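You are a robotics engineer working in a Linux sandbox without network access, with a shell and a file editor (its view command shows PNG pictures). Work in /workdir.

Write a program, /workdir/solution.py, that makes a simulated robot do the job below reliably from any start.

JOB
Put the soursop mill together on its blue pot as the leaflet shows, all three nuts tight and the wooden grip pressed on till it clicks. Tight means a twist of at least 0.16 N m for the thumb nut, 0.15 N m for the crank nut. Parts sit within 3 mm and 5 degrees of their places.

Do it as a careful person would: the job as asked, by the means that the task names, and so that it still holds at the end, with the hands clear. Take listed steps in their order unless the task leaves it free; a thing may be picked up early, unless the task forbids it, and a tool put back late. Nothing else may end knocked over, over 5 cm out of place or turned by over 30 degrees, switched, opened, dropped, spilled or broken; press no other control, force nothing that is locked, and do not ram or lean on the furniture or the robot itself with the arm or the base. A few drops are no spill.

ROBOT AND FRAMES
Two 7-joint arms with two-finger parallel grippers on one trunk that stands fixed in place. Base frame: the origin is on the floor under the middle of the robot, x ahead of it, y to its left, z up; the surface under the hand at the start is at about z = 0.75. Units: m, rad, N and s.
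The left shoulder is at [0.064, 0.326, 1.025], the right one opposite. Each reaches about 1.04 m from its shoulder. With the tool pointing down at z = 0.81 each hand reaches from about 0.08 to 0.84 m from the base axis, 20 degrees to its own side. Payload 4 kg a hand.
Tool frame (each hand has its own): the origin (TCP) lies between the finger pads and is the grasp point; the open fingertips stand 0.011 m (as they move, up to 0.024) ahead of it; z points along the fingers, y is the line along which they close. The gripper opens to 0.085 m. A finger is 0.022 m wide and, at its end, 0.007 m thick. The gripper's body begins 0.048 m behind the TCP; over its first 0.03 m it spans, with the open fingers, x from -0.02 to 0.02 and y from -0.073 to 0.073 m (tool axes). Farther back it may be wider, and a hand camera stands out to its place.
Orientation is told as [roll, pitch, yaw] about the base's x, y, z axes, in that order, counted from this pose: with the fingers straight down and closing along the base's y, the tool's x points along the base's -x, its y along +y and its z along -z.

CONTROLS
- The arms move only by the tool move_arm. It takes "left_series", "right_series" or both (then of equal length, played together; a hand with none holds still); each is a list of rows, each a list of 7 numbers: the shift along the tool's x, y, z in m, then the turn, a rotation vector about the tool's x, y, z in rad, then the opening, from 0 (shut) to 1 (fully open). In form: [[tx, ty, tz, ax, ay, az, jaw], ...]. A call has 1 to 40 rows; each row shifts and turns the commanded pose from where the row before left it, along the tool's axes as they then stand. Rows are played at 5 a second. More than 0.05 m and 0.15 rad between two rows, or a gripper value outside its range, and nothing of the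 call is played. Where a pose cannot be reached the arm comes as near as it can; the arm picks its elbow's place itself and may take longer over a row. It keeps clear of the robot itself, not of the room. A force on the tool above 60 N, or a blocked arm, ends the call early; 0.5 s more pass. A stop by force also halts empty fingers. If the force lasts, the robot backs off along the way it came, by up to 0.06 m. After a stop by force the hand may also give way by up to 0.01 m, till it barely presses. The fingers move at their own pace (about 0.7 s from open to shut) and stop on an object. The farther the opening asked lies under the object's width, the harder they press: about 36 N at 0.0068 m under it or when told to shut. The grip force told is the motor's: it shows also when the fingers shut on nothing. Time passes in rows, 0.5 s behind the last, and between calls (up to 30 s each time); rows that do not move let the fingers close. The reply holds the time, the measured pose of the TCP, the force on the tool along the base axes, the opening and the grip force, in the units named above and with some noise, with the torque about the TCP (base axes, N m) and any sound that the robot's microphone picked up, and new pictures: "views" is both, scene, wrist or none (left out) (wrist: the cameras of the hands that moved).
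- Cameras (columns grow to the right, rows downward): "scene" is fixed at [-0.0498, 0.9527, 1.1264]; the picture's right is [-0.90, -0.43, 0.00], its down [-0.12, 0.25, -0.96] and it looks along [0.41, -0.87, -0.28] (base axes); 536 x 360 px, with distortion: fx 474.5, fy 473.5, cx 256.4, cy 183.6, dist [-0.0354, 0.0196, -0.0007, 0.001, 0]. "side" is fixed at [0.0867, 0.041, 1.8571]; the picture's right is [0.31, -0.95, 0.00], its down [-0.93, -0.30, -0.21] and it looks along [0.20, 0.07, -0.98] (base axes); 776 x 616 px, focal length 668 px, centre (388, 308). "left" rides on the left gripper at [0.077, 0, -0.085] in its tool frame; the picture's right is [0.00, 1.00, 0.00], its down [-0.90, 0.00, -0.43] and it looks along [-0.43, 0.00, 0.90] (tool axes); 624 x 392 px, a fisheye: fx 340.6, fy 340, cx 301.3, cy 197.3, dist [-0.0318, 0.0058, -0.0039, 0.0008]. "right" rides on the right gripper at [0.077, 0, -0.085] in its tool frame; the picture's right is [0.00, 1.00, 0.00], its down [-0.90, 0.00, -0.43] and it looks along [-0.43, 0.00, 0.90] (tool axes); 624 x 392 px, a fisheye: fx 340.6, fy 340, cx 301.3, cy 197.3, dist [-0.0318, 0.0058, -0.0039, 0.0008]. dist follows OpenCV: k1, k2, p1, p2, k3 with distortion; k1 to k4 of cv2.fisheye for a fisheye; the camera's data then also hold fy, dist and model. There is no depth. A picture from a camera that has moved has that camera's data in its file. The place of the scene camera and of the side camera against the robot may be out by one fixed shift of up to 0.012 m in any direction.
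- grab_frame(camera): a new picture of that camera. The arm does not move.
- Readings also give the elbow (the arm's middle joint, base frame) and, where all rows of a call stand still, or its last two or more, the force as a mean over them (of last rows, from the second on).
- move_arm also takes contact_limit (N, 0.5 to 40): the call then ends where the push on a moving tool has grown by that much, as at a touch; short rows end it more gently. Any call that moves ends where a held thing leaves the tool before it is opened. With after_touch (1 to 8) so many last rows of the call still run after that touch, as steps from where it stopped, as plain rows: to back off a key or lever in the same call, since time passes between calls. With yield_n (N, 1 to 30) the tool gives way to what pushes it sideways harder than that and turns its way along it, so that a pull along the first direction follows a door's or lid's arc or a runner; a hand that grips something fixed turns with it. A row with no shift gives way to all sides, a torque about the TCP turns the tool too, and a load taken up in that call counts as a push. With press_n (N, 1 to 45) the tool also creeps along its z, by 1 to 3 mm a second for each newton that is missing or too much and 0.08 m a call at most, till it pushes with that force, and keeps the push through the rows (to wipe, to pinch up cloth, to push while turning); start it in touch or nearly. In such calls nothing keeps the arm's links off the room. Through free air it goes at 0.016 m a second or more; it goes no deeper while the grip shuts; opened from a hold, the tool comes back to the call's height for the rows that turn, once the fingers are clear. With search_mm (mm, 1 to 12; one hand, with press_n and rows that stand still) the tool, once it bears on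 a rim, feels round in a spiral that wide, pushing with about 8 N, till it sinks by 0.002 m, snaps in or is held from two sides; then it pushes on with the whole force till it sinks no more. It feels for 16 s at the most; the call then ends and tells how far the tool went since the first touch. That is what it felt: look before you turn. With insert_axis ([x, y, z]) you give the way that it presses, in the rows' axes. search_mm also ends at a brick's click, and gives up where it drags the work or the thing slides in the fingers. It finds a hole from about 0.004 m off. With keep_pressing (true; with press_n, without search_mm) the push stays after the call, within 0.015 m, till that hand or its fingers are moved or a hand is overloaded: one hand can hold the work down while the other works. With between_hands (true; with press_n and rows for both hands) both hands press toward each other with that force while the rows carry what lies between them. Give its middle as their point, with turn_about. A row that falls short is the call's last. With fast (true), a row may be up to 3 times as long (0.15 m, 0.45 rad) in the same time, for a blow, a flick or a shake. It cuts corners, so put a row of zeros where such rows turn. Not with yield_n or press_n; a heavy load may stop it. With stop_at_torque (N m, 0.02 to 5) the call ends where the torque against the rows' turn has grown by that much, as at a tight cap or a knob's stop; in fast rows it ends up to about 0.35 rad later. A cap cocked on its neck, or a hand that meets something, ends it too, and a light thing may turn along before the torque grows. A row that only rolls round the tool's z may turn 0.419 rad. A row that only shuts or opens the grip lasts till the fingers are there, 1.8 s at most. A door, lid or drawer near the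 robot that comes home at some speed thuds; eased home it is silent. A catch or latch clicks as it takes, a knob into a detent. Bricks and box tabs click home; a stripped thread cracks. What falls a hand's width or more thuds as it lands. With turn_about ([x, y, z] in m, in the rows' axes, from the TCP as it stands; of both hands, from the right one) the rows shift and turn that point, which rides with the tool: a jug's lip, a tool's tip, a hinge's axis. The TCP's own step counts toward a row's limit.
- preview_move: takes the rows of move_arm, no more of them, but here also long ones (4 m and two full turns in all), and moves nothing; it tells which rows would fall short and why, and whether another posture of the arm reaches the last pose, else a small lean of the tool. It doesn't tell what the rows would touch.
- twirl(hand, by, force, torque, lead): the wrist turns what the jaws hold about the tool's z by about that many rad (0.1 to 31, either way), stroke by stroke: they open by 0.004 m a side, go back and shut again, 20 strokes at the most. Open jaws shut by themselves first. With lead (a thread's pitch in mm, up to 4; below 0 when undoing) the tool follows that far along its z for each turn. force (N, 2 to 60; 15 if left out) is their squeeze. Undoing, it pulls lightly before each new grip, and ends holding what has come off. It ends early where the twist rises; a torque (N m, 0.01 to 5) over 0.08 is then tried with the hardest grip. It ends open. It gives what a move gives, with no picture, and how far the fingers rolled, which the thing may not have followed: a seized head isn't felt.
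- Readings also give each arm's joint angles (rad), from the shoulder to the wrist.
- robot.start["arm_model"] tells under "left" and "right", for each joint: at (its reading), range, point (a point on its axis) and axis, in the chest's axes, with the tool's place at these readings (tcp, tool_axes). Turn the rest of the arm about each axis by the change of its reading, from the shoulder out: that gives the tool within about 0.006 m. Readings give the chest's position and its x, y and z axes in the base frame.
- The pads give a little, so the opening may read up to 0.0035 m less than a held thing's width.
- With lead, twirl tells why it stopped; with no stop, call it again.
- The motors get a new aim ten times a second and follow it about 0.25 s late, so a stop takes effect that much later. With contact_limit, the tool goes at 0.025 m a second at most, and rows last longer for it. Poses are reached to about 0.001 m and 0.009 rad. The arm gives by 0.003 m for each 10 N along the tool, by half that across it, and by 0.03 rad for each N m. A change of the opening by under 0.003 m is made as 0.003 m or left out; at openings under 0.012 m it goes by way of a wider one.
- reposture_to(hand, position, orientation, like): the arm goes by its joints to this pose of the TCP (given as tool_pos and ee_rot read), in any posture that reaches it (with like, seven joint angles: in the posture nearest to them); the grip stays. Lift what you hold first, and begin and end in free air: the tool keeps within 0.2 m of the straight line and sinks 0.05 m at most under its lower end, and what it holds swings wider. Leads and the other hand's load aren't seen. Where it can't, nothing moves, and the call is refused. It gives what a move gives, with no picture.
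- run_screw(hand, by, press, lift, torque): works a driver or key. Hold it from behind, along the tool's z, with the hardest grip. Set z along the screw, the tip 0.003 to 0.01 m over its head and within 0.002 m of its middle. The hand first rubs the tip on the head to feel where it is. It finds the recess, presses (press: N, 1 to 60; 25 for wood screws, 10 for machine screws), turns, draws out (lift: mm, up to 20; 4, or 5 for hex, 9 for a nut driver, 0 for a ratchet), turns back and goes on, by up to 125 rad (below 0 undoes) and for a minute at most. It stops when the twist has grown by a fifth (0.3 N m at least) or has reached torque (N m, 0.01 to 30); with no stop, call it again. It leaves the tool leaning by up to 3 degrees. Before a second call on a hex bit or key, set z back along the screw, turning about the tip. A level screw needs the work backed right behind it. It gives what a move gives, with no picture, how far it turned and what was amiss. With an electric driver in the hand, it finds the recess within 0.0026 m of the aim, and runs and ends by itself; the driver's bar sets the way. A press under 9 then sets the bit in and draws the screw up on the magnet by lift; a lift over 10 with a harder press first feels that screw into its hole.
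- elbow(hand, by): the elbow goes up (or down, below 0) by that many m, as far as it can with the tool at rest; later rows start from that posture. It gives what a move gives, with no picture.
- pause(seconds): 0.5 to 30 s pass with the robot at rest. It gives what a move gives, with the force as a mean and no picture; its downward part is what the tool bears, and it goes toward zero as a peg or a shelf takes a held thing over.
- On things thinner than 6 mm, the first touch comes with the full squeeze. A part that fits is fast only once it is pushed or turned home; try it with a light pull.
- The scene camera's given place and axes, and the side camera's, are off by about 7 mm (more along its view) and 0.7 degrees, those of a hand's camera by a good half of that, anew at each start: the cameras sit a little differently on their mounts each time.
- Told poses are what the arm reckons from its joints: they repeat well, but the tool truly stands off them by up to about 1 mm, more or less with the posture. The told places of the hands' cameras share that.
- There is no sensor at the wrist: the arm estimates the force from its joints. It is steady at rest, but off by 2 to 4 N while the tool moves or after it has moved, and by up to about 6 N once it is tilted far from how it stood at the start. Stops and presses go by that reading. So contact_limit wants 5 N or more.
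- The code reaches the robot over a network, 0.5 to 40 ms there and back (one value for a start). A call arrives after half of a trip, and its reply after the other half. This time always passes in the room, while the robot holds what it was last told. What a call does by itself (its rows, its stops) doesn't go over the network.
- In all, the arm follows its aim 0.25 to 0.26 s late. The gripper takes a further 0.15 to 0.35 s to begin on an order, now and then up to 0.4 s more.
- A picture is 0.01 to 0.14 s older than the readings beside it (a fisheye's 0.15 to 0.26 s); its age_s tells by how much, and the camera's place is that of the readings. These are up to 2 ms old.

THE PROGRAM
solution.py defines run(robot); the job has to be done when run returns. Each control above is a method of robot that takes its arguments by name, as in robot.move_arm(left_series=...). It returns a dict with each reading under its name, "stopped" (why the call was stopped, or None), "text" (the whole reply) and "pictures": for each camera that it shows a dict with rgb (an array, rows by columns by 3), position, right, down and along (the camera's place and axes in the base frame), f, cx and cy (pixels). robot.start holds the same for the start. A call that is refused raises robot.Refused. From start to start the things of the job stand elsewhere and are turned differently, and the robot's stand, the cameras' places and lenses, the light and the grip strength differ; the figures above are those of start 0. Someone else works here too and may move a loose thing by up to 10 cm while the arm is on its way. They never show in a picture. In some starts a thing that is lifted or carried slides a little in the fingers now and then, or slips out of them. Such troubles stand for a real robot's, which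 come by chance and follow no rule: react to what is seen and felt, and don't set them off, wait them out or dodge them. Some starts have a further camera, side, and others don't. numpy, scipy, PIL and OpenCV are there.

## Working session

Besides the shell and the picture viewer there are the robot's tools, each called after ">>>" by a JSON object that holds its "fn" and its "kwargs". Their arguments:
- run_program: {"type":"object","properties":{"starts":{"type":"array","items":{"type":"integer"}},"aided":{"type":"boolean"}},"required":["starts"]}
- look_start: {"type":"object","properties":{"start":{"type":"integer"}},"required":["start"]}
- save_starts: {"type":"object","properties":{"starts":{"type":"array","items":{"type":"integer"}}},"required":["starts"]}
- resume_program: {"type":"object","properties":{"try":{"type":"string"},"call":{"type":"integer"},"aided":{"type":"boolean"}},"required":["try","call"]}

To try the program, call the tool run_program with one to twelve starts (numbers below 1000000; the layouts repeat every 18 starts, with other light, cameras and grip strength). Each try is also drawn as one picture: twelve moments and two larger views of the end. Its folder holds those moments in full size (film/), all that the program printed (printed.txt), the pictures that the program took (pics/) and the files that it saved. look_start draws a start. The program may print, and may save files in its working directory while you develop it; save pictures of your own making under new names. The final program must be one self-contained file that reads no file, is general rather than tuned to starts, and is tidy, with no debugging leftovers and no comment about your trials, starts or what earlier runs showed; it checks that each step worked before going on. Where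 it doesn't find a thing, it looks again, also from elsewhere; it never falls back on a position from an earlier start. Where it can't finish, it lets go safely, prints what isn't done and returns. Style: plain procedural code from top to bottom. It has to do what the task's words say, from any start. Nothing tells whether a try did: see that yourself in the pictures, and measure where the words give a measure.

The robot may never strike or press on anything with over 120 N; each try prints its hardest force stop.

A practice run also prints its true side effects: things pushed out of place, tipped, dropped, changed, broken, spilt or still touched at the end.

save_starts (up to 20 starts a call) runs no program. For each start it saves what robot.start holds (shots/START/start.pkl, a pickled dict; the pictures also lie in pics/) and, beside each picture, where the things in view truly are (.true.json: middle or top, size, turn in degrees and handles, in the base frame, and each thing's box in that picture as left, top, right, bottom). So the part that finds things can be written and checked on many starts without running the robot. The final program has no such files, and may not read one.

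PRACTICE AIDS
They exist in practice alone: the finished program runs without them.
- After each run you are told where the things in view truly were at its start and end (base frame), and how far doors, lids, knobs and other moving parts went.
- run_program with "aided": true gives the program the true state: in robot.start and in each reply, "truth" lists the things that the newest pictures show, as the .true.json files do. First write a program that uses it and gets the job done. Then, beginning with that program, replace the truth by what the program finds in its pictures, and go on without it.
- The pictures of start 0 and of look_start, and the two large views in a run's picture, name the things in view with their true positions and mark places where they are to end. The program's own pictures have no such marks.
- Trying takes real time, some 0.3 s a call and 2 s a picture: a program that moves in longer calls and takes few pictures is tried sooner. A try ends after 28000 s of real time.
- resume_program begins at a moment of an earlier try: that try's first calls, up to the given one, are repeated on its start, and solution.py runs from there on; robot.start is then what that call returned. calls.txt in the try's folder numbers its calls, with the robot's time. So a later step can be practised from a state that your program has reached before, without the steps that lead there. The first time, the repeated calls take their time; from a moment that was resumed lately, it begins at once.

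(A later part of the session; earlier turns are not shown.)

```bash
cd /workdir && ls -la src tmp | head -100 && wc -l src/*.py
```

```text
src:
total 68
drwxr-xr-x 2 agent agent  4096 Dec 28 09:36 .
drwxr-xr-x 9 agent agent  4096 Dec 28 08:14 ..
-rw-r--r-- 1 agent agent  2115 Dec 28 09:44 a_head.py
-rw-r--r-- 1 agent agent  4840 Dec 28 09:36 b_shape.py
-rw-r--r-- 1 agent agent  3511 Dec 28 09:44 c_parts.py
-rw-r--r-- 1 agent agent  3744 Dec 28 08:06 d_vision.py
-rw-r--r-- 1 agent agent  3013 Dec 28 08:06 e_fit.py
-rw-r--r-- 1 agent agent 11865 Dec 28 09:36 f_arm.py
-rw-r--r-- 1 agent agent  2369 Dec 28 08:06 g_look.py
-rw-r--r-- 1 agent agent 10585 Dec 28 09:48 h_find.py
-rw-r--r-- 1 agent agent  6249 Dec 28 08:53 i_grasp.py

tmp:
total 17496
drwxr-xr-x 2 agent agent    4096 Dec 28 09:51 .
drwxr-xr-x 9 agent agent    4096 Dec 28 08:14 ..
-rw-r--r-- 1 agent agent     293 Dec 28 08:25 a.py
-rw-r--r-- 1 agent agent    2034 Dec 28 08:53 base.py
-rw-r--r-- 1 agent agent    2129 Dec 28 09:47 c1.py
-rw-r--r-- 1 agent agent    1513 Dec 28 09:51 c2.py
-rw-r--r-- 1 agent agent     477 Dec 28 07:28 crop.py
-rw-r--r-- 1 agent agent    1459 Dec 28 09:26 data.py
-rw-r--r-- 1 agent agent    3102 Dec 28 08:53 dev.py
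-rw-r--r-- 1 agent agent    4375 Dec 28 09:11 extra.py
-rw-r--r-- 1 agent agent    1489 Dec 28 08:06 fits.py
-rw-r--r-- 1 agent agent     940 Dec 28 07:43 g1.py
-rw-r--r-- 1 agent agent     944 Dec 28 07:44 g2.py
-rw-r--r-- 1 agent agent    1071 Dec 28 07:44 g3.py
-rw-r--r-- 1 agent agent    1564 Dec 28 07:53 g4.py
-rw-r--r-- 1 agent agent    3770 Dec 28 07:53 g5.py
-rw-r--r-- 1 agent agent    1970 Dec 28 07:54 g6.py
-rw-r--r-- 1 agent agent    2122 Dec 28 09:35 g7.py
-rw-r--r-- 1 agent agent    3652 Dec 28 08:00 geo.py
-rw-r--r-- 1 agent agent    2235 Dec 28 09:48 gt18.pkl
-rw-r--r-- 1 agent agent    2235 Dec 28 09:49 gt19.pkl
-rw-r--r-- 1 agent agent    2235 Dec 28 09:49 gt20.pkl
-rw-r--r-- 1 agent agent    2235 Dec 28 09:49 gt21.pkl
-rw-r--r-- 1 agent agent    2235 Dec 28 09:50 gt22.pkl
-rw-r--r-- 1 agent agent    2235 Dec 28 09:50 gt23.pkl
-rw-r--r-- 1 agent agent    2235 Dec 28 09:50 gt24.pkl
-rw-r--r-- 1 agent agent    2047 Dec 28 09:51 gt25.pkl
-rw-r--r-- 1 agent agent    2235 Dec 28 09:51 gt26.pkl
-rw-r--r-- 1 agent agent    2235 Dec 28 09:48 gt27.pkl
-rw-r--r-- 1 agent agent    2235 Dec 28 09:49 gt28.pkl
-rw-r--r-- 1 agent agent    2235 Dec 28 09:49 gt29.pkl
-rw-r--r-- 1 agent agent    2235 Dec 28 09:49 gt30.pkl
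-rw-r--r-- 1 agent agent    2235 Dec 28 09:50 gt31.pkl
-rw-r--r-- 1 agent agent    2235 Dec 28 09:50 gt32.pkl
-rw-r--r-- 1 agent agent    2235 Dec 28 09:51 gt33.pkl
-rw-r--r-- 1 agent agent    2235 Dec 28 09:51 gt34.pkl
-rw-r--r-- 1 agent agent    2235 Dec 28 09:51 gt35.pkl
-rw-r--r-- 1 agent agent  207830 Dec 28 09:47 m.png
-rw-r--r-- 1 agent agent 2308958 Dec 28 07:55 m2.png
-rw-r--r-- 1 agent agent 1470546 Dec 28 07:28 m3.png
-rw-r--r-- 1 agent agent 1477045 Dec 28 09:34 m_crank.png
-rw-r--r-- 1 agent agent 1353256 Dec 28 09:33 m_rotor.png
-rw-r--r-- 1 agent agent 1989009 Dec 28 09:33 m_sieve.png
-rw-r--r-- 1 agent agent     759 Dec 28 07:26 mont.py
-rw-r--r-- 1 agent agent     457 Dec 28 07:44 mounts0.pkl
-rw-r--r-- 1 agent agent     457 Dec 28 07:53 mounts13.pkl
-rw-r--r-- 1 agent agent     688 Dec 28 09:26 o1.py
-rw-r--r-- 1 agent agent    2020 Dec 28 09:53 o_a.txt
-rw-r--r-- 1 agent agent    2021 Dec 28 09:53 o_b.txt
-rw-r--r-- 1 agent agent    2350 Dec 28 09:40 o_c.txt
-rw-r--r-- 1 agent agent    3816 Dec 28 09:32 s1.py
-rw-r--r-- 1 agent agent    1316 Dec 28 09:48 s2.py
-rw-r--r-- 1 agent agent     971 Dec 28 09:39 s3.py
-rw-r--r-- 1 agent agent     728 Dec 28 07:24 sheet.py
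-rw-r--r-- 1 agent agent 2860134 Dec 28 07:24 sheet0.png
-rw-r--r-- 1 agent agent 2958082 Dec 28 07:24 sheet1.png
-rw-r--r-- 1 agent agent 3036017 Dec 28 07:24 sheet2.png
-rw-r--r-- 1 agent agent     567 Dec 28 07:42 show.py
-rw-r--r-- 1 agent agent     648 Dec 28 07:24 truth.py
-rw-r--r-- 1 agent agent     686 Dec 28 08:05 v.py
-rw-r--r-- 1 agent agent     753 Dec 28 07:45 w1.py
-rw-r--r-- 1 agent agent    4871 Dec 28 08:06 x1.py
-rw-r--r-- 1 agent agent    2855 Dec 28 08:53 x2.py
-rw-r--r-- 1 agent agent    1273 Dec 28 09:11 x3.py
   90 src/a_head.py
  100 src/b_shape.py
   52 src/c_parts.py
   70 src/d_vision.py
   56 src/e_fit.py
  290 src/f_arm.py
   49 src/g_look.py
  185 src/h_find.py
  135 src/i_grasp.py
 1027 total
```

```bash
cd /workdir && cat src/a_head.py src/b_shape.py src/c_parts.py
```

```text
"""Assemble the soursop mill on its blue pot, in the order of the leaflet.

Parts are found with the hand cameras: colour and outline give a first guess, then the edges of a
3-D model are fitted to several views. A pose is a 4 x 4 matrix; units are m, rad, N and s.
"""
from types import SimpleNamespace

import cv2
import numpy as np
from scipy import ndimage
from scipy.spatial import cKDTree
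from scipy.spatial.transform import Rotation

MM = 0.001
TABLE = 0.750
BOARD = 0.758
RAILS = 0.768
UP = np.array([0.0, 0.0, 1.0])
HANDS = ("left", "right")
BOARDS = ("left board", "right board")

S = SimpleNamespace()  # the robot, its last readings and what is known of the room


class Trouble(Exception):
    """A step did not work."""


# ---------------------------------------------------------------- poses

def unit(v):
    v = np.asarray(v, float)
    return v / (np.linalg.norm(v, axis=-1, keepdims=True) + 1e-12)


def wrap(angle, period=2 * np.pi):
    return (angle + period / 2) % period - period / 2


def heading(angle):
    return np.array([np.cos(angle), np.sin(angle), 0.0])


def azimuth(v):
    return np.arctan2(v[1], v[0])


def pose(position=(0, 0, 0), turn=(0, 0, 0)):
    """A pose from a position and a rotation vector or matrix."""
    T = np.eye(4)
    turn = np.array(turn, float)
    T[:3, :3] = turn if turn.ndim == 2 else cv2.Rodrigues(turn)[0]
    T[:3, 3] = position
    return T


def inv(T):
    return pose(-T[:3, :3].T @ T[:3, 3], T[:3, :3].T)


def apply(T, points):
    return np.asarray(points) @ T[:3, :3].T + T[:3, 3]


def turn_of(T):
    return Rotation.from_matrix(T[:3, :3]).as_rotvec()


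def shifted(T, by):
    return pose(T[:3, 3] + by, T[:3, :3])


def turned(T, turn, about):
    """T turned about a point of the base frame."""
    return pose(about, turn) @ pose(-np.asarray(about)) @ T


def tilt(T):
    return np.arccos(np.clip(T[2, 2], -1, 1))


def levelled(T):
    """T with its z axis set upright by the shortest turn."""
    return turned(T, unit(np.cross(T[:3, 2], UP)) * tilt(T), T[:3, 3])


def gap(A, B):
    return np.linalg.norm(A[:3, 3] - B[:3, 3])


# ---------------------------------------------------------------- shapes, given in mm

def loft(rings, closed=True):
    """A skin over a stack of rings: its triangles, and points on its edges with the normals beside them."""
    v = np.array(rings, float) * MM
    if closed:
        v = np.concatenate([v, v[:, :1]], 1)
    a, b, c, d = v[:-1, :-1], v[:-1, 1:], v[1:, 1:], v[1:, :-1]
    normal = unit(np.cross(c - a, d - b))
    across = np.concatenate([-normal[:1], normal, -normal[-1:]], 0)
    along = np.concatenate([normal[:, -1:], normal, normal[:, :1]] if closed
                           else [-normal[:, :1], normal, -normal[:, -1:]], 1)
    last = -1 if closed else None
    start, end, n1, n2 = (np.vstack([x.reshape(-1, 3) for x in pair]) for pair in (
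        (v[:, :-1], v[:-1, :last]), (v[:, 1:], v[1:, :last]),
        (across[:-1], along[:, :-1][:, :last]), (across[1:], along[:, 1:][:, :last])))
    length = np.linalg.norm(end - start, axis=1)
    count = np.ceil(length / (0.0012 + 0.012 * np.ptp(v[..., 0])) - 1e-3).astype(int)
    edge = np.repeat(np.arange(len(count)), count)
    share = (np.arange(len(edge)) - np.repeat(np.cumsum(count) - count, count) + 0.5) / count[edge]
    triangles = np.concatenate([np.stack([a, b, c], 2), np.stack([a, c, d], 2)]).reshape(-1, 3, 3)
    return dict(triangles=triangles, points=start[edge] + (end - start)[edge] * share[:, None],
                tangents=unit(end - start)[edge], n1=n1[edge], n2=n2[edge], weights=length[edge] / count[edge])


def lathe(profile, x=0.0, y=0.0, sides=32, lobes=0):
    """A turned body. The profile (r, z) runs up the outside; a third number gives the depth of the lobes."""
    a = np.arange(sides) * 2 * np.pi / sides
    rings = []
    for r, z, *depth in profile:
        radius = r - sum(depth) * (1 - np.cos(lobes * a)) / 2
        rings.append(np.c_[x + radius * np.cos(a), y + radius * np.sin(a), np.full(sides, z)])
    return loft(rings)


def prism(outline, low, high):
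    """A convex, anticlockwise outline drawn up from low to high."""
    outline = np.array(outline, float)
    middle = outline * 0 + outline.mean(0)
    return loft([np.c_[xy, np.full(len(xy), z)]
                 for xy, z in ((middle, low), (outline, low), (outline, high), (middle, high))])


def box(x0, x1, y0, y1, low, high):
    return prism([(x0, y0), (x1, y0), (x1, y1), (x0, y1)], low, high)


def arc(x, y, r, start, end, count=8):
    return [(x + r * np.cos(a), y + r * np.sin(a)) for a in np.radians(np.linspace(start, end, count))]


def telling(skin):
    """A small feature that has to count for more than its length."""
    return {**skin, "weights": skin["weights"] * 2.5}


def shape(*skins):
    """A part made of skins."""
    part = SimpleNamespace(**{key: np.concatenate([s[key] for s in skins]) for key in skins[0]})
    t = part.triangles
    normals = np.cross(t[:, 1] - t[:, 0], t[:, 2] - t[:, 0])
    real = np.linalg.norm(normals, axis=1) > 1e-12
    part.triangles, part.normals = t[real], normals[real]
    part.sharp = (part.n1 * part.n2).sum(1) < 0.7
    part.middle = (part.points.min(0) + part.points.max(0)) / 2
    part.radius = np.linalg.norm(part.points - part.middle, axis=1).max()
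    part.cloud = part.points[np.unique(np.round(part.points / (0.002 + part.radius / 60)), axis=0, return_index=True)[1]]
    return part


def hidden(part, eye, points):
    """Which points the part hides from the eye; all in the part's frame."""
    front = ((eye - part.triangles[:, 0]) * part.normals).sum(1) > 0
    a, b, c = (part.triangles[front] - eye).astype(np.float32).transpose(1, 0, 2)
    rays = (points - eye).astype(np.float32)
    rays *= 1 - 0.0012 / np.linalg.norm(rays, axis=1, keepdims=True)
    n = part.normals[front].astype(np.float32)
    hit = rays @ n.T < (a * n).sum(1)
    for p, q in ((a, b), (b, c), (c, a)):
        hit &= rays @ np.cross(p, q).T <= 0
    return hit.any(1)


def contour(part, T, view, most=250, screens=()):
    """Indices and weights of the part's edge points that the view sees, past the screening (part, pose)s."""
    eye = apply(inv(T), view.pose[:3, 3])
    rays = unit(eye - part.points)
    f1, f2 = (rays * part.n1).sum(1) > 0, (rays * part.n2).sum(1) > 0
    weights = part.weights * np.linalg.norm(np.cross(rays, part.tangents), axis=1) * np.where(f1 != f2, 1.0, 0.6)
    index = np.flatnonzero((f1 != f2) | (part.sharp & f1))
    total = np.cumsum(weights[index])
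    index, count = np.unique(index[np.searchsorted(total, (np.arange(most) + 0.5) * total[-1] / most)],
                             return_counts=True)
    seen = ~hidden(part, eye, part.points[index])
    for other, place in screens:
        back = inv(place)
        seen &= ~hidden(other, apply(back, view.pose[:3, 3]), apply(back @ T, part.points[index]))
    return index[seen], count[seen] / most


# ---------------------------------------------------------------- the parts, upright, with the origin under their middle

def ring(r, z, x=0.0):
    """The mouth of a hole in a flat face."""
    return lathe([(r, z + 0.02), (0, z + 0.02)], x, sides=32)


def paddle(start):
    a, z = np.radians(start + np.linspace(0, 108.7, 13)), np.linspace(0, 21.8, 13)
    return loft([np.c_[r * np.cos(a), r * np.sin(a), z + up] for r, up in ((9, 0), (46, 0), (46, 2), (9, 2), (9, 0))],
                closed=False)


RIM = lathe(arc(77.2, 67.7, 2.35, -90, 270, 17), sides=72)
SHAFT = [lathe([(0, 3), (3.5, 3), (3.5, 14.6), (10, 14.6), (10, 24.5), (5, 24.5), (5, 79.7), (0, 79.7)], sides=24),
         box(-3.45, 3.45, -3.45, 3.45, 79.7, 91.2), lathe([(3, 91.2), (3, 101), (2, 102), (0, 102)], sides=16)]
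STUD, PIN = 0.0899, 0.0555
EARS = [skin for x in (-1, 1) for skin in (
    box(91.2 * x - 11.1, 91.2 * x + 11.1, -11.5, 11.5, 61.2, 65.2),
    lathe([(2.9, 65.2), (2.9, 82), (2.4, 82.5), (0, 82.5)], x * STUD / MM, sides=16))]

PARTS = {
    "rim": shape(RIM),
    "ears": shape(*EARS),
    "shaft": shape(*SHAFT),
    "pot": shape(RIM, lathe([(0, 0), (77.5, 0), (77.5, 66), (75.5, 66), (75.5, 3), (0, 3)], sides=48)),
    "hopper": shape(*EARS, lathe([(43.8, 0), (55, 0), (55, 13), (71, 13), (74, 20), (83.6, 20), (83.6, 21.5), (58.3, 21.5),
                                  (81.7, 65.5), (78.5, 65.5), (52.5, 14), (52.5, 3), (43.8, 3), (43.8, 0)], sides=64)),
    "leaflet": shape(loft([[(x, y, z) for y in np.linspace(210, -210, 15)]
                           for x, z in [*np.linspace((-97, 1), (56, 265), 14), (96, 0)]], closed=False)),
    "left board": shape(loft([[(x, y, 8) for y in np.linspace(134, -134, 6)] for x in np.linspace(-154, 154, 6)], closed=False)),
    "stands": shape(lathe([(8, 8), (8, 29), (4, 29), (4, 8)], 85, -70, 16), lathe([(4, 8), (4, 17.5), (0, 17.5)], -40, -30, 16),
                    box(-60, -20, 84, 92, 8, 18), box(-60, -20, 46, 54, 8, 18),
                    box(-135, -85, 56, 64, 8, 18), box(-135, -85, -64, -56, 8, 18)),
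    "sieve": shape(lathe([(0, 0), (51, 0), (51, 3), (8, 3)], sides=48), ring(45.8, 3),
                   telling(lathe([(8, 3), (8, 19), (5.2, 19), (3.9, 17.5), (3.9, 6), (0, 6)], sides=24))),
    "rotor": shape(paddle(0), paddle(180), *SHAFT),
    "spring": shape(lathe([(6.8, 0), (8.4, 0), (8.4, 21.5), (6.8, 21.5), (6.8, 0)], sides=24)),
    "bush": shape(lathe([(5.7, 0), (11.2, 0), (11.2, 9.1), (5.7, 9.1), (5.7, 0)])),
    "bar": shape(box(-102.6, 102.6, -11.85, 11.85, 0, 6), ring(5.8, 6), ring(3.7, 6, 89.9), ring(3.7, 6, -89.9)),
    "first thumb nut": shape(lathe([(3.4, 0), (7, 0), (7, 5.5), (12.5, 5.5), (12.5, 16), (3.4, 16), (3.4, 0)])),
    "crank": shape(prism(arc(57.5, 0, 9.8, -90, 90, 13) + arc(-7.1, 6.2, 3.6, 90, 180, 5) + arc(-7.1, -6.2, 3.6, 180, 270, 5),
                         0, 12), telling(box(-3.9, 3.9, -3.9, 3.9, 12, 12.02)), box(-3.9, 3.9, -3.9, 3.9, -0.02, 0),
                   telling(lathe([(4, 12), (4, 28.5), (2.5, 30), (0, 30)], PIN / MM, sides=20))),
    "crank nut": shape(lathe([(0, 9), (3.4, 9), (3.4, 0), (7.5, 0), (7.5, 5.3), (14.6, 5.3, 1.8), (14.6, 12.6, 1.8),
                              (13, 16, 1.8), (0, 18)], sides=48, lobes=6)),
    "grip": shape(lathe([(0, 5), (4, 5), (4, 0), (9.7, 0), (10.7, 1), (10.7, 20), (13.4, 28.8), (12.9, 36.9), (5.7, 41.7),
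                         (0, 42)])),
}
PARTS["second thumb nut"], PARTS["right board"] = PARTS["first thumb nut"], PARTS["left board"]
```

```bash
cd /workdir && cat src/d_vision.py src/e_fit.py src/f_arm.py src/g_look.py
```

```text
# ---------------------------------------------------------------- pictures

def make_view(picture, at, mount):
    """A picture taken with the tool at a pose, by a camera that sits off its drawn place by mount."""
    rgb = picture["rgb"].astype(np.float32)
    return SimpleNamespace(tool=at, pose=at @ CAMERA @ mount, rgb=rgb, smooth=cv2.GaussianBlur(rgb, (0, 0), 0.6),
                           focal=np.array([picture["f"], picture.get("fy", picture["f"])]),
                           centre=np.array([picture["cx"], picture["cy"]]), dist=np.array(picture["dist"])[:4],
                           usable=np.ones(rgb.shape[:2], np.uint8))


def project(view, points):
    p = (points - view.pose[:3, 3]) @ view.pose[:3, :3]
    r = np.hypot(p[..., 0], p[..., 1]) + 1e-12
    angle = np.minimum(np.arctan2(r, p[..., 2]), 1.4)
    bent = angle * np.polyval([*view.dist[::-1], 1.0], angle ** 2)
    return p[..., :2] * (bent / r)[..., None] * view.focal + view.centre


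def rays_of(view, pixels):
    p = (np.asarray(pixels, float) - view.centre) / view.focal
    bent = angle = np.hypot(p[..., 0], p[..., 1]) + 1e-12
    for _ in range(5):
        angle = bent / np.polyval([*view.dist[::-1], 1.0], angle ** 2)
    return np.concatenate([p * (np.sin(angle) / bent)[..., None], np.cos(angle)[..., None]], -1) @ view.pose[:3, :3].T


def sample(image, pixels, mode=cv2.INTER_LINEAR):
    """The image's values at an array of pixels; zero outside it."""
    flat = pixels.reshape(-1, 2).astype(np.float32)
    rows = np.resize(flat, (-(-len(flat) // 1024), 1024, 2))
    values = cv2.remap(image, rows, None, mode).reshape(-1, *image.shape[2:])
    return values[:len(flat)].reshape(*pixels.shape[:-1], *image.shape[2:])


def in_sight(view, pixels):
    return sample(view.usable, pixels, cv2.INTER_NEAREST) > 0


def pixels_and_normals(view, points, tangents):
    pixels = project(view, points)
    along = unit(project(view, points + tangents * 1e-4) - pixels)
    return pixels, np.stack([along[..., 1], -along[..., 0]], -1)


def nearest_edges(view, pixels, normals, spread):
    """How far along each normal the likeliest edge lies, and how sure that is (0 to 1)."""
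    steps = np.arange(-np.ceil(2.5 * spread + 1), np.ceil(2.5 * spread + 1) + 0.1, 0.5)
    line = pixels[:, None] + steps[:, None] * normals[:, None]
    side = 1.2 * normals[:, None, ::-1] * [1, -1]
    colour = (sample(view.smooth, line - side) + sample(view.smooth, line) + sample(view.smooth, line + side)) / 3
    slope = np.linalg.norm(colour[:, 2:] - colour[:, :-2], axis=2)
    before, here, after = slope[:, :-2], slope[:, 1:-1], slope[:, 2:]
    offset = steps[2:-2] + 0.25 * (after - before) / np.maximum(2 * here - before - after, 1e-3)
    contrast = here / (colour[:, 2:-2].mean(2) + 40)
    strength = contrast ** 2 / (contrast ** 2 + 0.08 ** 2) * (1 + np.minimum(contrast, 0.5)) / 1.5
    peak = (here > before) & (here >= after) & in_sight(view, line[:, 2:-2])
    likely = np.where(peak, strength * np.exp(-0.5 * np.minimum((offset / spread) ** 2, 50)), 0)
    best = likely.argmax(1)[:, None]
    return (np.take_along_axis(np.where(peak, offset, 0), best, 1)[:, 0], np.take_along_axis(likely, best, 1)[:, 0])


def edge_equations(view, points, tangents, weights, spread, about):
    """Offsets to the edges, their weights, and how a shift and a turn of the points would change them."""
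    pixels, normals = pixels_and_normals(view, points, tangents)
    offset, sure = nearest_edges(view, pixels, normals, spread)
    by_shift = np.stack([((project(view, points + d) - pixels) * normals).sum(1) for d in np.eye(3) * 1e-5], 1) / 1e-5
    return offset, sure * weights * in_sight(view, pixels), np.c_[by_shift, np.cross(points - about, by_shift)]


def match(name, T, views, screens=(), spread=1.2):
    """The share of the part's visible edges that lie on edges of the views (0 to 1)."""
    part, found, sought = PARTS[name], 0.0, 0.15 * len(views)
    for view in views:
        index, weights = contour(part, T, view, 160, screens)
        if len(index):
            pixels, normals = pixels_and_normals(view, apply(T, part.points[index]), part.tangents[index] @ T[:3, :3].T)
            weights = weights * in_sight(view, pixels)
            found += (nearest_edges(view, pixels, normals, spread)[1] * weights).sum()
            sought += 0.85 * weights.sum()
    return found / sought


def fit(name, start, views, slack, spreads=(4, 3, 2, 1.5, 1, 1), screens=(), prior=None, about=None):
    """The pose near start that lays the part's edges on those of the views.

    slack tells how far it may well shift along, and turn about, each axis (from prior, if that is given).
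    """
    part, T = PARTS[name], start
    prior = start if prior is None else prior
    about = part.middle if about is None else np.asarray(about)
    stiffness = 1 / np.array(slack, float) ** 2
    for spread in spreads:
        centre = apply(T, about)
        H, b = np.diag(stiffness), -stiffness * np.r_[centre - apply(prior, about), turn_of(T @ inv(prior))]
        for view in views:
            index, weights = contour(part, T, view, 200, screens)
            if len(index):
                offset, weights, J = edge_equations(view, apply(T, part.points[index]), part.tangents[index] @ T[:3, :3].T,
                                                    weights * 90 / (spread + 0.5), spread, centre)
                H, b = H + J.T @ (J * weights[:, None]), b + J.T @ (weights * offset)
        step = np.linalg.solve(H, b)
        T = shifted(turned(T, step[3:], centre), step[:3])
    return T


def fit_mount(hand, T, views):
    """Fit the camera's place on the hand, and the pot's pose, to views of the pot's rim from several sides."""
    rim, mount = PARTS["rim"], S.mount[hand]
    stiffness = 1 / np.array([0.05, 0.05, 0.001] + [0.006] * 3 + [0.01] * 3) ** 2
    for spread in (10, 8, 8, 6, 5, 4, 3, 2, 2, 1.5, 1, 1):
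        H, b = np.diag(stiffness), -stiffness * np.r_[0, 0, T[2, 3] - TABLE, mount[:3, 3], turn_of(mount)]
        for view in views:
            view.pose = view.tool @ CAMERA @ mount
            index, weights = contour(rim, T, view, 400)
            offset, weights, J = edge_equations(view, apply(T, rim.points[index]), rim.tangents[index] @ T[:3, :3].T,
                                                weights * 200 / (spread + 0.5), spread, view.pose[:3, 3])
            J = np.c_[J[:, :3], -J[:, :3] @ view.pose[:3, :3], -J[:, 3:] @ view.pose[:3, :3]]
            H, b = H + J.T @ (J * weights[:, None]), b + J.T @ (weights * offset)
        step = np.linalg.solve(H, b)
        T, mount = shifted(T, step[:3]), mount @ pose(step[3:6], step[6:])
    for view in views:
        view.pose = view.tool @ CAMERA @ mount
    return T, mount


# ---------------------------------------------------------------- arms

DOWN = pose(turn=(0, np.pi, 0))
OPEN = 0.085
CAMERA_SLANT = 0.4448
CAMERA = pose([0.0769, 0, -0.0844], (0, -CAMERA_SLANT, 0)) @ pose(turn=UP * np.pi / 2)


def note(reply):
    S.now.update(reply)
    return reply


def reading(hand, name):
    return np.array(S.now[f"{hand}_{name}"], float)


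def lose_aim(hand):
    """After a call that moves the hand by its own lights, its pose has to stand in for its aim."""
    S.aim[hand], S.samples[hand] = tool(hand), 0


def tool(hand):
    """The measured pose of the TCP."""
    turn = Rotation.from_euler("xyz", reading(hand, "ee_rot")).as_matrix()
    return pose(reading(hand, "tool_pos"), turn @ DOWN[:3, :3])


def down_at(position, yaw=np.pi):
    return pose(position, UP * yaw) @ DOWN


def reach_of_tips(width):
    """How far the fingertips stand ahead of the TCP at this opening."""
    return np.sqrt(0.05715 ** 2 - (width / 2 - 0.0049) ** 2) - 0.0321


def forward(hand, joints):
    """The tool's pose, and a point and the direction of each joint's axis."""
    model = S.arms[hand]
    R, t = np.eye(3), np.zeros(3)
    points, axes = [], []
    for axis, point, change in zip(model["axis"], model["point"], joints - model["at"]):
        points.append(R @ point + t)
        axes.append(R @ axis)
        R = R @ cv2.Rodrigues(axis * change)[0]
        t = points[-1] - R @ point
    chest = np.array(S.now["chest position"])
    return pose(R @ model["tcp"] + t + chest, R @ model["tool_axes"].T), np.array(points) + chest, np.array(axes)


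def solve_joints(hand, goal, joints, free=np.ones(7)):
    """The joint angles that reach the goal with the least change, or None."""
    for _ in range(20):
        T, points, axes = forward(hand, joints)
        error = np.r_[goal[:3, 3] - T[:3, 3], 0.3 * turn_of(goal @ inv(T))]
        if np.abs(error).max() < 2e-4:
            return joints
        J = np.c_[np.cross(axes, T[:3, 3] - points), 0.3 * axes].T * free
        step = J.T @ np.linalg.solve(J @ J.T + 2e-5 * np.eye(6), error)
        joints = joints + step * min(1.0, 0.6 / np.abs(step).max())
    return None


def allowed(hand, joints, margin=0.08):
    """Within the joints' ranges, with the elbow high and the links off the wall."""
    low, high = S.arms[hand]["range"].T
    if joints is None or (joints < low + margin).any() or (joints > high - margin).any():
        return False
    points = forward(hand, joints)[1]
    return points[3:, 1].min() > S.wall + 0.075 and points[3:6, 2].min() > TABLE + 0.15


def posture(hand, goal):
    """(strain, joints) of an easy elbow-up posture for the goal, or None."""
    shoulder = forward(hand, S.arms[hand]["at"])[1][1]
    wrist = apply(goal, [0, 0, -0.3094]) - shoulder
    if not 0.25 < np.linalg.norm(wrist) < 0.7325:
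        return None
    best = None
    for swivel in (0.0, 0.5, -0.5, 1.0, -1.0):
        if best and best[0] < abs(swivel) + 0.3:
            break
        seed = np.array([azimuth(wrist) * S.arms[hand]["axis"][0, 2], 0.6, swivel, 1.4, 0.0, 1.1, 0.0])
        seed[6] = -turn_of(inv(forward(hand, seed)[0]) @ goal)[2]
        found = solve_joints(hand, goal, seed, np.array([1, 1, 0, 1, 1, 1, 1]))
        if found is None:
            continue
        for joints in (wrap(found), wrap(found * [1, 1, 1, 1, 1, -1, 1] + [0, 0, 0, 0, np.pi, 0, np.pi])):
            strain = (abs(swivel) + 0.5 * abs(joints[4]) + 4 * max(0, 0.35 - abs(joints[5]))
                      + 2 * max(0, abs(joints[6]) - 2.4) + 2 * max(0, 0.45 - joints[3]))
            if allowed(hand, joints) and (best is None or strain < best[0]):
                best = (strain, joints)
    return best


def between(A, B, count):
    """Even steps from A (left out) to B."""
    turn = turn_of(B @ inv(A))
    return [shifted(turned(A, turn * s, A[:3, 3]), (B[:3, 3] - A[:3, 3]) * s) for s in np.arange(1, count + 1) / count]


def step_count(A, B, shift=0.04, turn=0.13):
    return int(max(1, np.ceil(gap(A, B) / shift), np.ceil(np.linalg.norm(turn_of(inv(A) @ B)) / turn)))


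def follow(hand, joints, goal):
    """The joints at the end of a straight move to the goal, or None if the arm cannot keep to it."""
    start = forward(hand, joints)[0]
    for T in between(start, goal, step_count(start, goal, 0.06, 0.3)):
        joints = solve_joints(hand, T, joints)
        if not allowed(hand, joints, 0.04):
            return None
    return joints


# ---------------------------------------------------------------- keeping clear

def hand_boxes(width):
    """Boxes (low corner, high corner) around the half of the hand with y > 0, in the tool's frame."""
    y, tip = width / 2 / MM, reach_of_tips(width) / MM
    return MM * np.array([
        [[-11, y, tip - 38], [11, y + 7.5, tip]],
        [[-11, y, tip - 38], [11, y + 14, tip - 10]],
        [[-19, y, tip - 55], [19, y + 28, tip - 32]],
        [[-20, y * 0.8, -70], [20, max(y + 33, 54), tip - 52]],
        [[-20, 0, -100], [20, 64 + y / 4.5, -48]],
        [[-44, 0, -320], [44, 44, -70]],
        [[55, 0, -125], [100, 20, -66]],
        [[0, 0, -180], [95, 50, -120]]])


def corners(boxes):
    pick = np.array([[i, j, k] for i in (0, 1) for j in (0, 1) for k in (0, 1)])
    half = boxes[:, pick, [0, 1, 2]].reshape(-1, 3)
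    return np.r_[half, half * [1, -1, 1]]


def floor_under(points, margin=0.002):
    """The height of the table, or of a board that is taken as wider by the margin, under each point."""
    height = np.full(len(points), TABLE)
    for name in BOARDS:
        if name in S.places:
            height[(np.abs(apply(inv(S.places[name]), points)[:, :2]) < np.add([0.154, 0.134], margin)).all(1)] = BOARD
    return height


def obstacles(*left_out):
    """Points on all the things whose places are known."""
    clouds = [apply(T, PARTS[name].cloud) for name, T in S.places.items() if name not in left_out + BOARDS]
    return np.vstack(clouds + [np.zeros((1, 3))])


def distance_to_hand(T, width, points):
    local = apply(inv(T), points)
    local = local[(np.abs(local[:, :2]) < 0.15).all(1) & (local[:, 2] < 0.08)]
    local[:, 1] = np.abs(local[:, 1])
    boxes = hand_boxes(width)
    outside = np.maximum(np.maximum(boxes[:, None, 0] - local, local - boxes[:, None, 1]), 0)
    return np.sqrt((outside ** 2).sum(2).min(initial=0.05 ** 2))


def clearance(T, width, points):
    """The least distance from the hand at T to the points, the wall and the table."""
    outer = apply(T, corners(hand_boxes(width)))
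    return min(distance_to_hand(T, width, points), outer[:, 1].min() - S.wall, (outer[:, 2] - floor_under(outer)).min())


def way_is_clear(hand, poses, margin=0.012):
    """Whether the hand, with what it holds, keeps off everything at each of the poses."""
    points = obstacles()
    name, grasp = S.held[hand] or (None, None)
    for T in poses:
        if clearance(T, S.opening[hand] if name is None else reading(hand, "grip_width"), points) < margin:
            return False
        if name:
            load = apply(T @ grasp, PARTS[name].cloud)
            near = points[(np.abs(points - load.mean(0)) < np.ptp(load, axis=0) + 0.03).all(1)]
            if load[:, 2].min() < BOARD + margin or len(near) and cKDTree(near).query(load[::3])[0].min() < margin:
                return False
    return True


# ---------------------------------------------------------------- moving

def play(hand, poses, **options):
    """Take the hand through the poses, one row each. Returns why it was stopped, or None."""
    for first in range(0, len(poses), 40):
        rows = []
        for T in poses[first:first + 40]:
            step = inv(S.aim[hand]) @ T
            rows.append([*map(float, step[:3, 3]), *map(float, turn_of(step)), float(S.opening[hand] / OPEN)])
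            S.aim[hand] = T
        reply = note(S.robot.move_arm(**{hand + "_series": rows}, views="none", **options))
        if reply["stopped"] or "press_n" in options or "yield_n" in options:
            lose_aim(hand)
        if reply["stopped"]:
            return reply["stopped"]
    return None


def move(hand, goal, step=0.04, **options):
    """A straight move, with a short last row, which the arm follows most exactly. Returns why it was stopped."""
    start = S.aim[hand]
    count, fine = step_count(start, goal, step), step_count(start, goal, 0.004, 0.04)
    poses = between(start, goal, count)
    if fine > 2 * count:
        poses.insert(-1, between(start, goal, fine)[-2])
    return play(hand, poses, **options)


def rest(seconds=0.5):
    note(S.robot.pause(seconds=seconds))


def glide(hand, goal, step=0.04):
    """A straight move through free air, ending at rest. The readings refine the aim, which is not told."""
    stopped = move(hand, goal, step)
    if stopped:
        raise Trouble(f"the {hand} hand met something: {stopped}")
    rest()
    S.samples[hand] = min(S.samples[hand] + 1, 4)
    S.aim[hand] = between(goal, tool(hand), S.samples[hand])[0]
    if gap(goal, tool(hand)) > 0.005:
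        S.aim[hand] = tool(hand)
        raise Trouble(f"the {hand} hand fell short of {goal[:3, 3].round(3)}")


def set_opening(hand, width):
    """Open or shut the fingers; returns the width that they come to."""
    S.opening[hand] = float(np.clip(width, 0, OPEN))
    play(hand, [S.aim[hand]] * 3)
    return float(reading(hand, "grip_width"))


def swing(hand, goal, joints):
    """Go to the goal by the joints."""
    angles = Rotation.from_matrix(goal[:3, :3] @ DOWN[:3, :3]).as_euler("xyz")
    try:
        reply = note(S.robot.reposture_to(hand=hand, position=goal[:3, 3].tolist(), orientation=angles.tolist(),
                                          like=joints.tolist()))
    except S.robot.Refused:
        return False
    lose_aim(hand)
    if reply["stopped"]:
        raise Trouble(f"the {hand} arm met something: {reply['stopped']}")
    return True


def travel(hand, goal):
    """Go to the goal in an easy posture, rising on the way as far as is needed to keep clear."""
    start, here = tool(hand), reading(hand, "joint angles")
    last = posture(hand, goal)
    if last is None:
        raise Trouble(f"the {hand} hand cannot reach {goal[:3, 3].round(3)}")
    straight = follow(hand, here, goal) if step_count(start, goal) < 14 else None
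    if (straight is not None and np.abs(straight - last[1]).max() < 0.4
            and way_is_clear(hand, between(start, goal, 2 * step_count(start, goal))[:-1])):
        return glide(hand, goal)
    for height in min(start[2, 3], goal[2, 3]) + np.array([0, 0.03, 0.06, 0.1, 0.14, 0.19, 0.25]):
        raised, over = (shifted(T, UP * max(0, height - T[2, 3])) for T in (start, goal))
        first, second = follow(hand, here, raised), follow(hand, last[1], over)
        if gap(start, raised) < MM:
            first = here
        if first is None or second is None:
            continue
        way = np.linspace(first, second, int(np.abs(second - first).max() / 0.06) + 3)[1:-1]
        if not way_is_clear(hand, [forward(hand, joints)[0] for joints in way]):
            continue
        if gap(start, raised) > MM:
            glide(hand, raised)
        if swing(hand, over, second):
            return glide(hand, goal) if gap(goal, over) > MM else rest()
        start, here = tool(hand), reading(hand, "joint angles")
    raise Trouble(f"no clear way for the {hand} hand to {goal[:3, 3].round(3)}")


def begin(robot):
    S.robot, S.now = robot, dict(robot.start)
    S.arms = {hand: {key: np.array(value, float) for key, value in robot.start["arm_model"][hand].items()}
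              for hand in HANDS}
    S.aim = {hand: tool(hand) for hand in HANDS}
    S.samples = {hand: 0 for hand in HANDS}
    S.opening = {hand: OPEN for hand in HANDS}
    S.held = {hand: None for hand in HANDS}
    S.mount = {hand: np.eye(4) for hand in HANDS}
    S.places = {}
    S.wall = -0.49


# ---------------------------------------------------------------- looking

def mask_fingers(view, width):
    """Mark the pixels that the hand's own fingers hide."""
    shares = np.stack(np.meshgrid(*[np.linspace(0, 1, 3)] * 3), -1).reshape(-1, 3)
    for low, high in hand_boxes(width)[:5]:
        for side in (1, -1):
            pixels = project(view, apply(view.tool, (low + shares * (high - low)) * [1, side, 1]))
            cv2.fillConvexPoly(view.usable, cv2.convexHull(np.round(pixels).astype(np.int32)), 0)
    view.usable[view.rgb.max(2) == 0] = 0
    view.usable = cv2.erode(view.usable, np.ones((5, 5), np.uint8), borderValue=0)


def look(hand):
    """A view through the camera of the hand, which has to be at rest."""
    view = make_view(S.robot.grab_frame(camera=hand)["pictures"][hand], tool(hand), S.mount[hand])
    mask_fingers(view, float(reading(hand, "grip_width")))
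    return view


def aimed_at(target, yaw, slant, distance):
    """The tool pose at which the camera looks at the target, at this slant from the vertical."""
    T = down_at((0, 0, 0), yaw) @ pose(turn=(0, CAMERA_SLANT - slant, 0))
    camera = T @ CAMERA
    return shifted(T, target - camera[:3, 2] * distance - camera[:3, 3])


def look_at(hand, target, yaw, slant=CAMERA_SLANT, distance=0.16):
    """A view of the target from as near the wanted viewpoint as the arm and the room allow, or None."""
    changes = sorted(((a, b, c) for a in (0, 0.35, -0.35, 0.7, -0.7) for b in (0, 0.2, -0.2, 0.4, -0.4)
                      for c in (0, 0.025, 0.05, 0.09)), key=lambda x: abs(x[0]) + 1.5 * abs(x[1]) + 9 * x[2])
    for turn, lean, farther in changes:
        T = aimed_at(target, yaw + turn, slant + lean, distance + farther)
        if way_is_clear(hand, [T], 0.015) and posture(hand, T):
            travel(hand, T)
            return look(hand)
    return None


def calibrate(hand):
    """Measure how the camera sits on the hand, by the pot's rim."""
    target = apply(S.places["pot"], [0, 0, 0.068])
    tour = ((90, 5), (90, 40), (180, 30), (270, 40), (270, 5))
    views = [look_at(hand, target, np.radians(yaw), np.radians(slant), 0.2) for yaw, slant in tour]
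    views = [view for view in views if view]
    S.places["pot"], S.mount[hand] = fit_mount(hand, S.places["pot"], views)
    return min(match("rim", S.places["pot"], [view]) for view in views)
```

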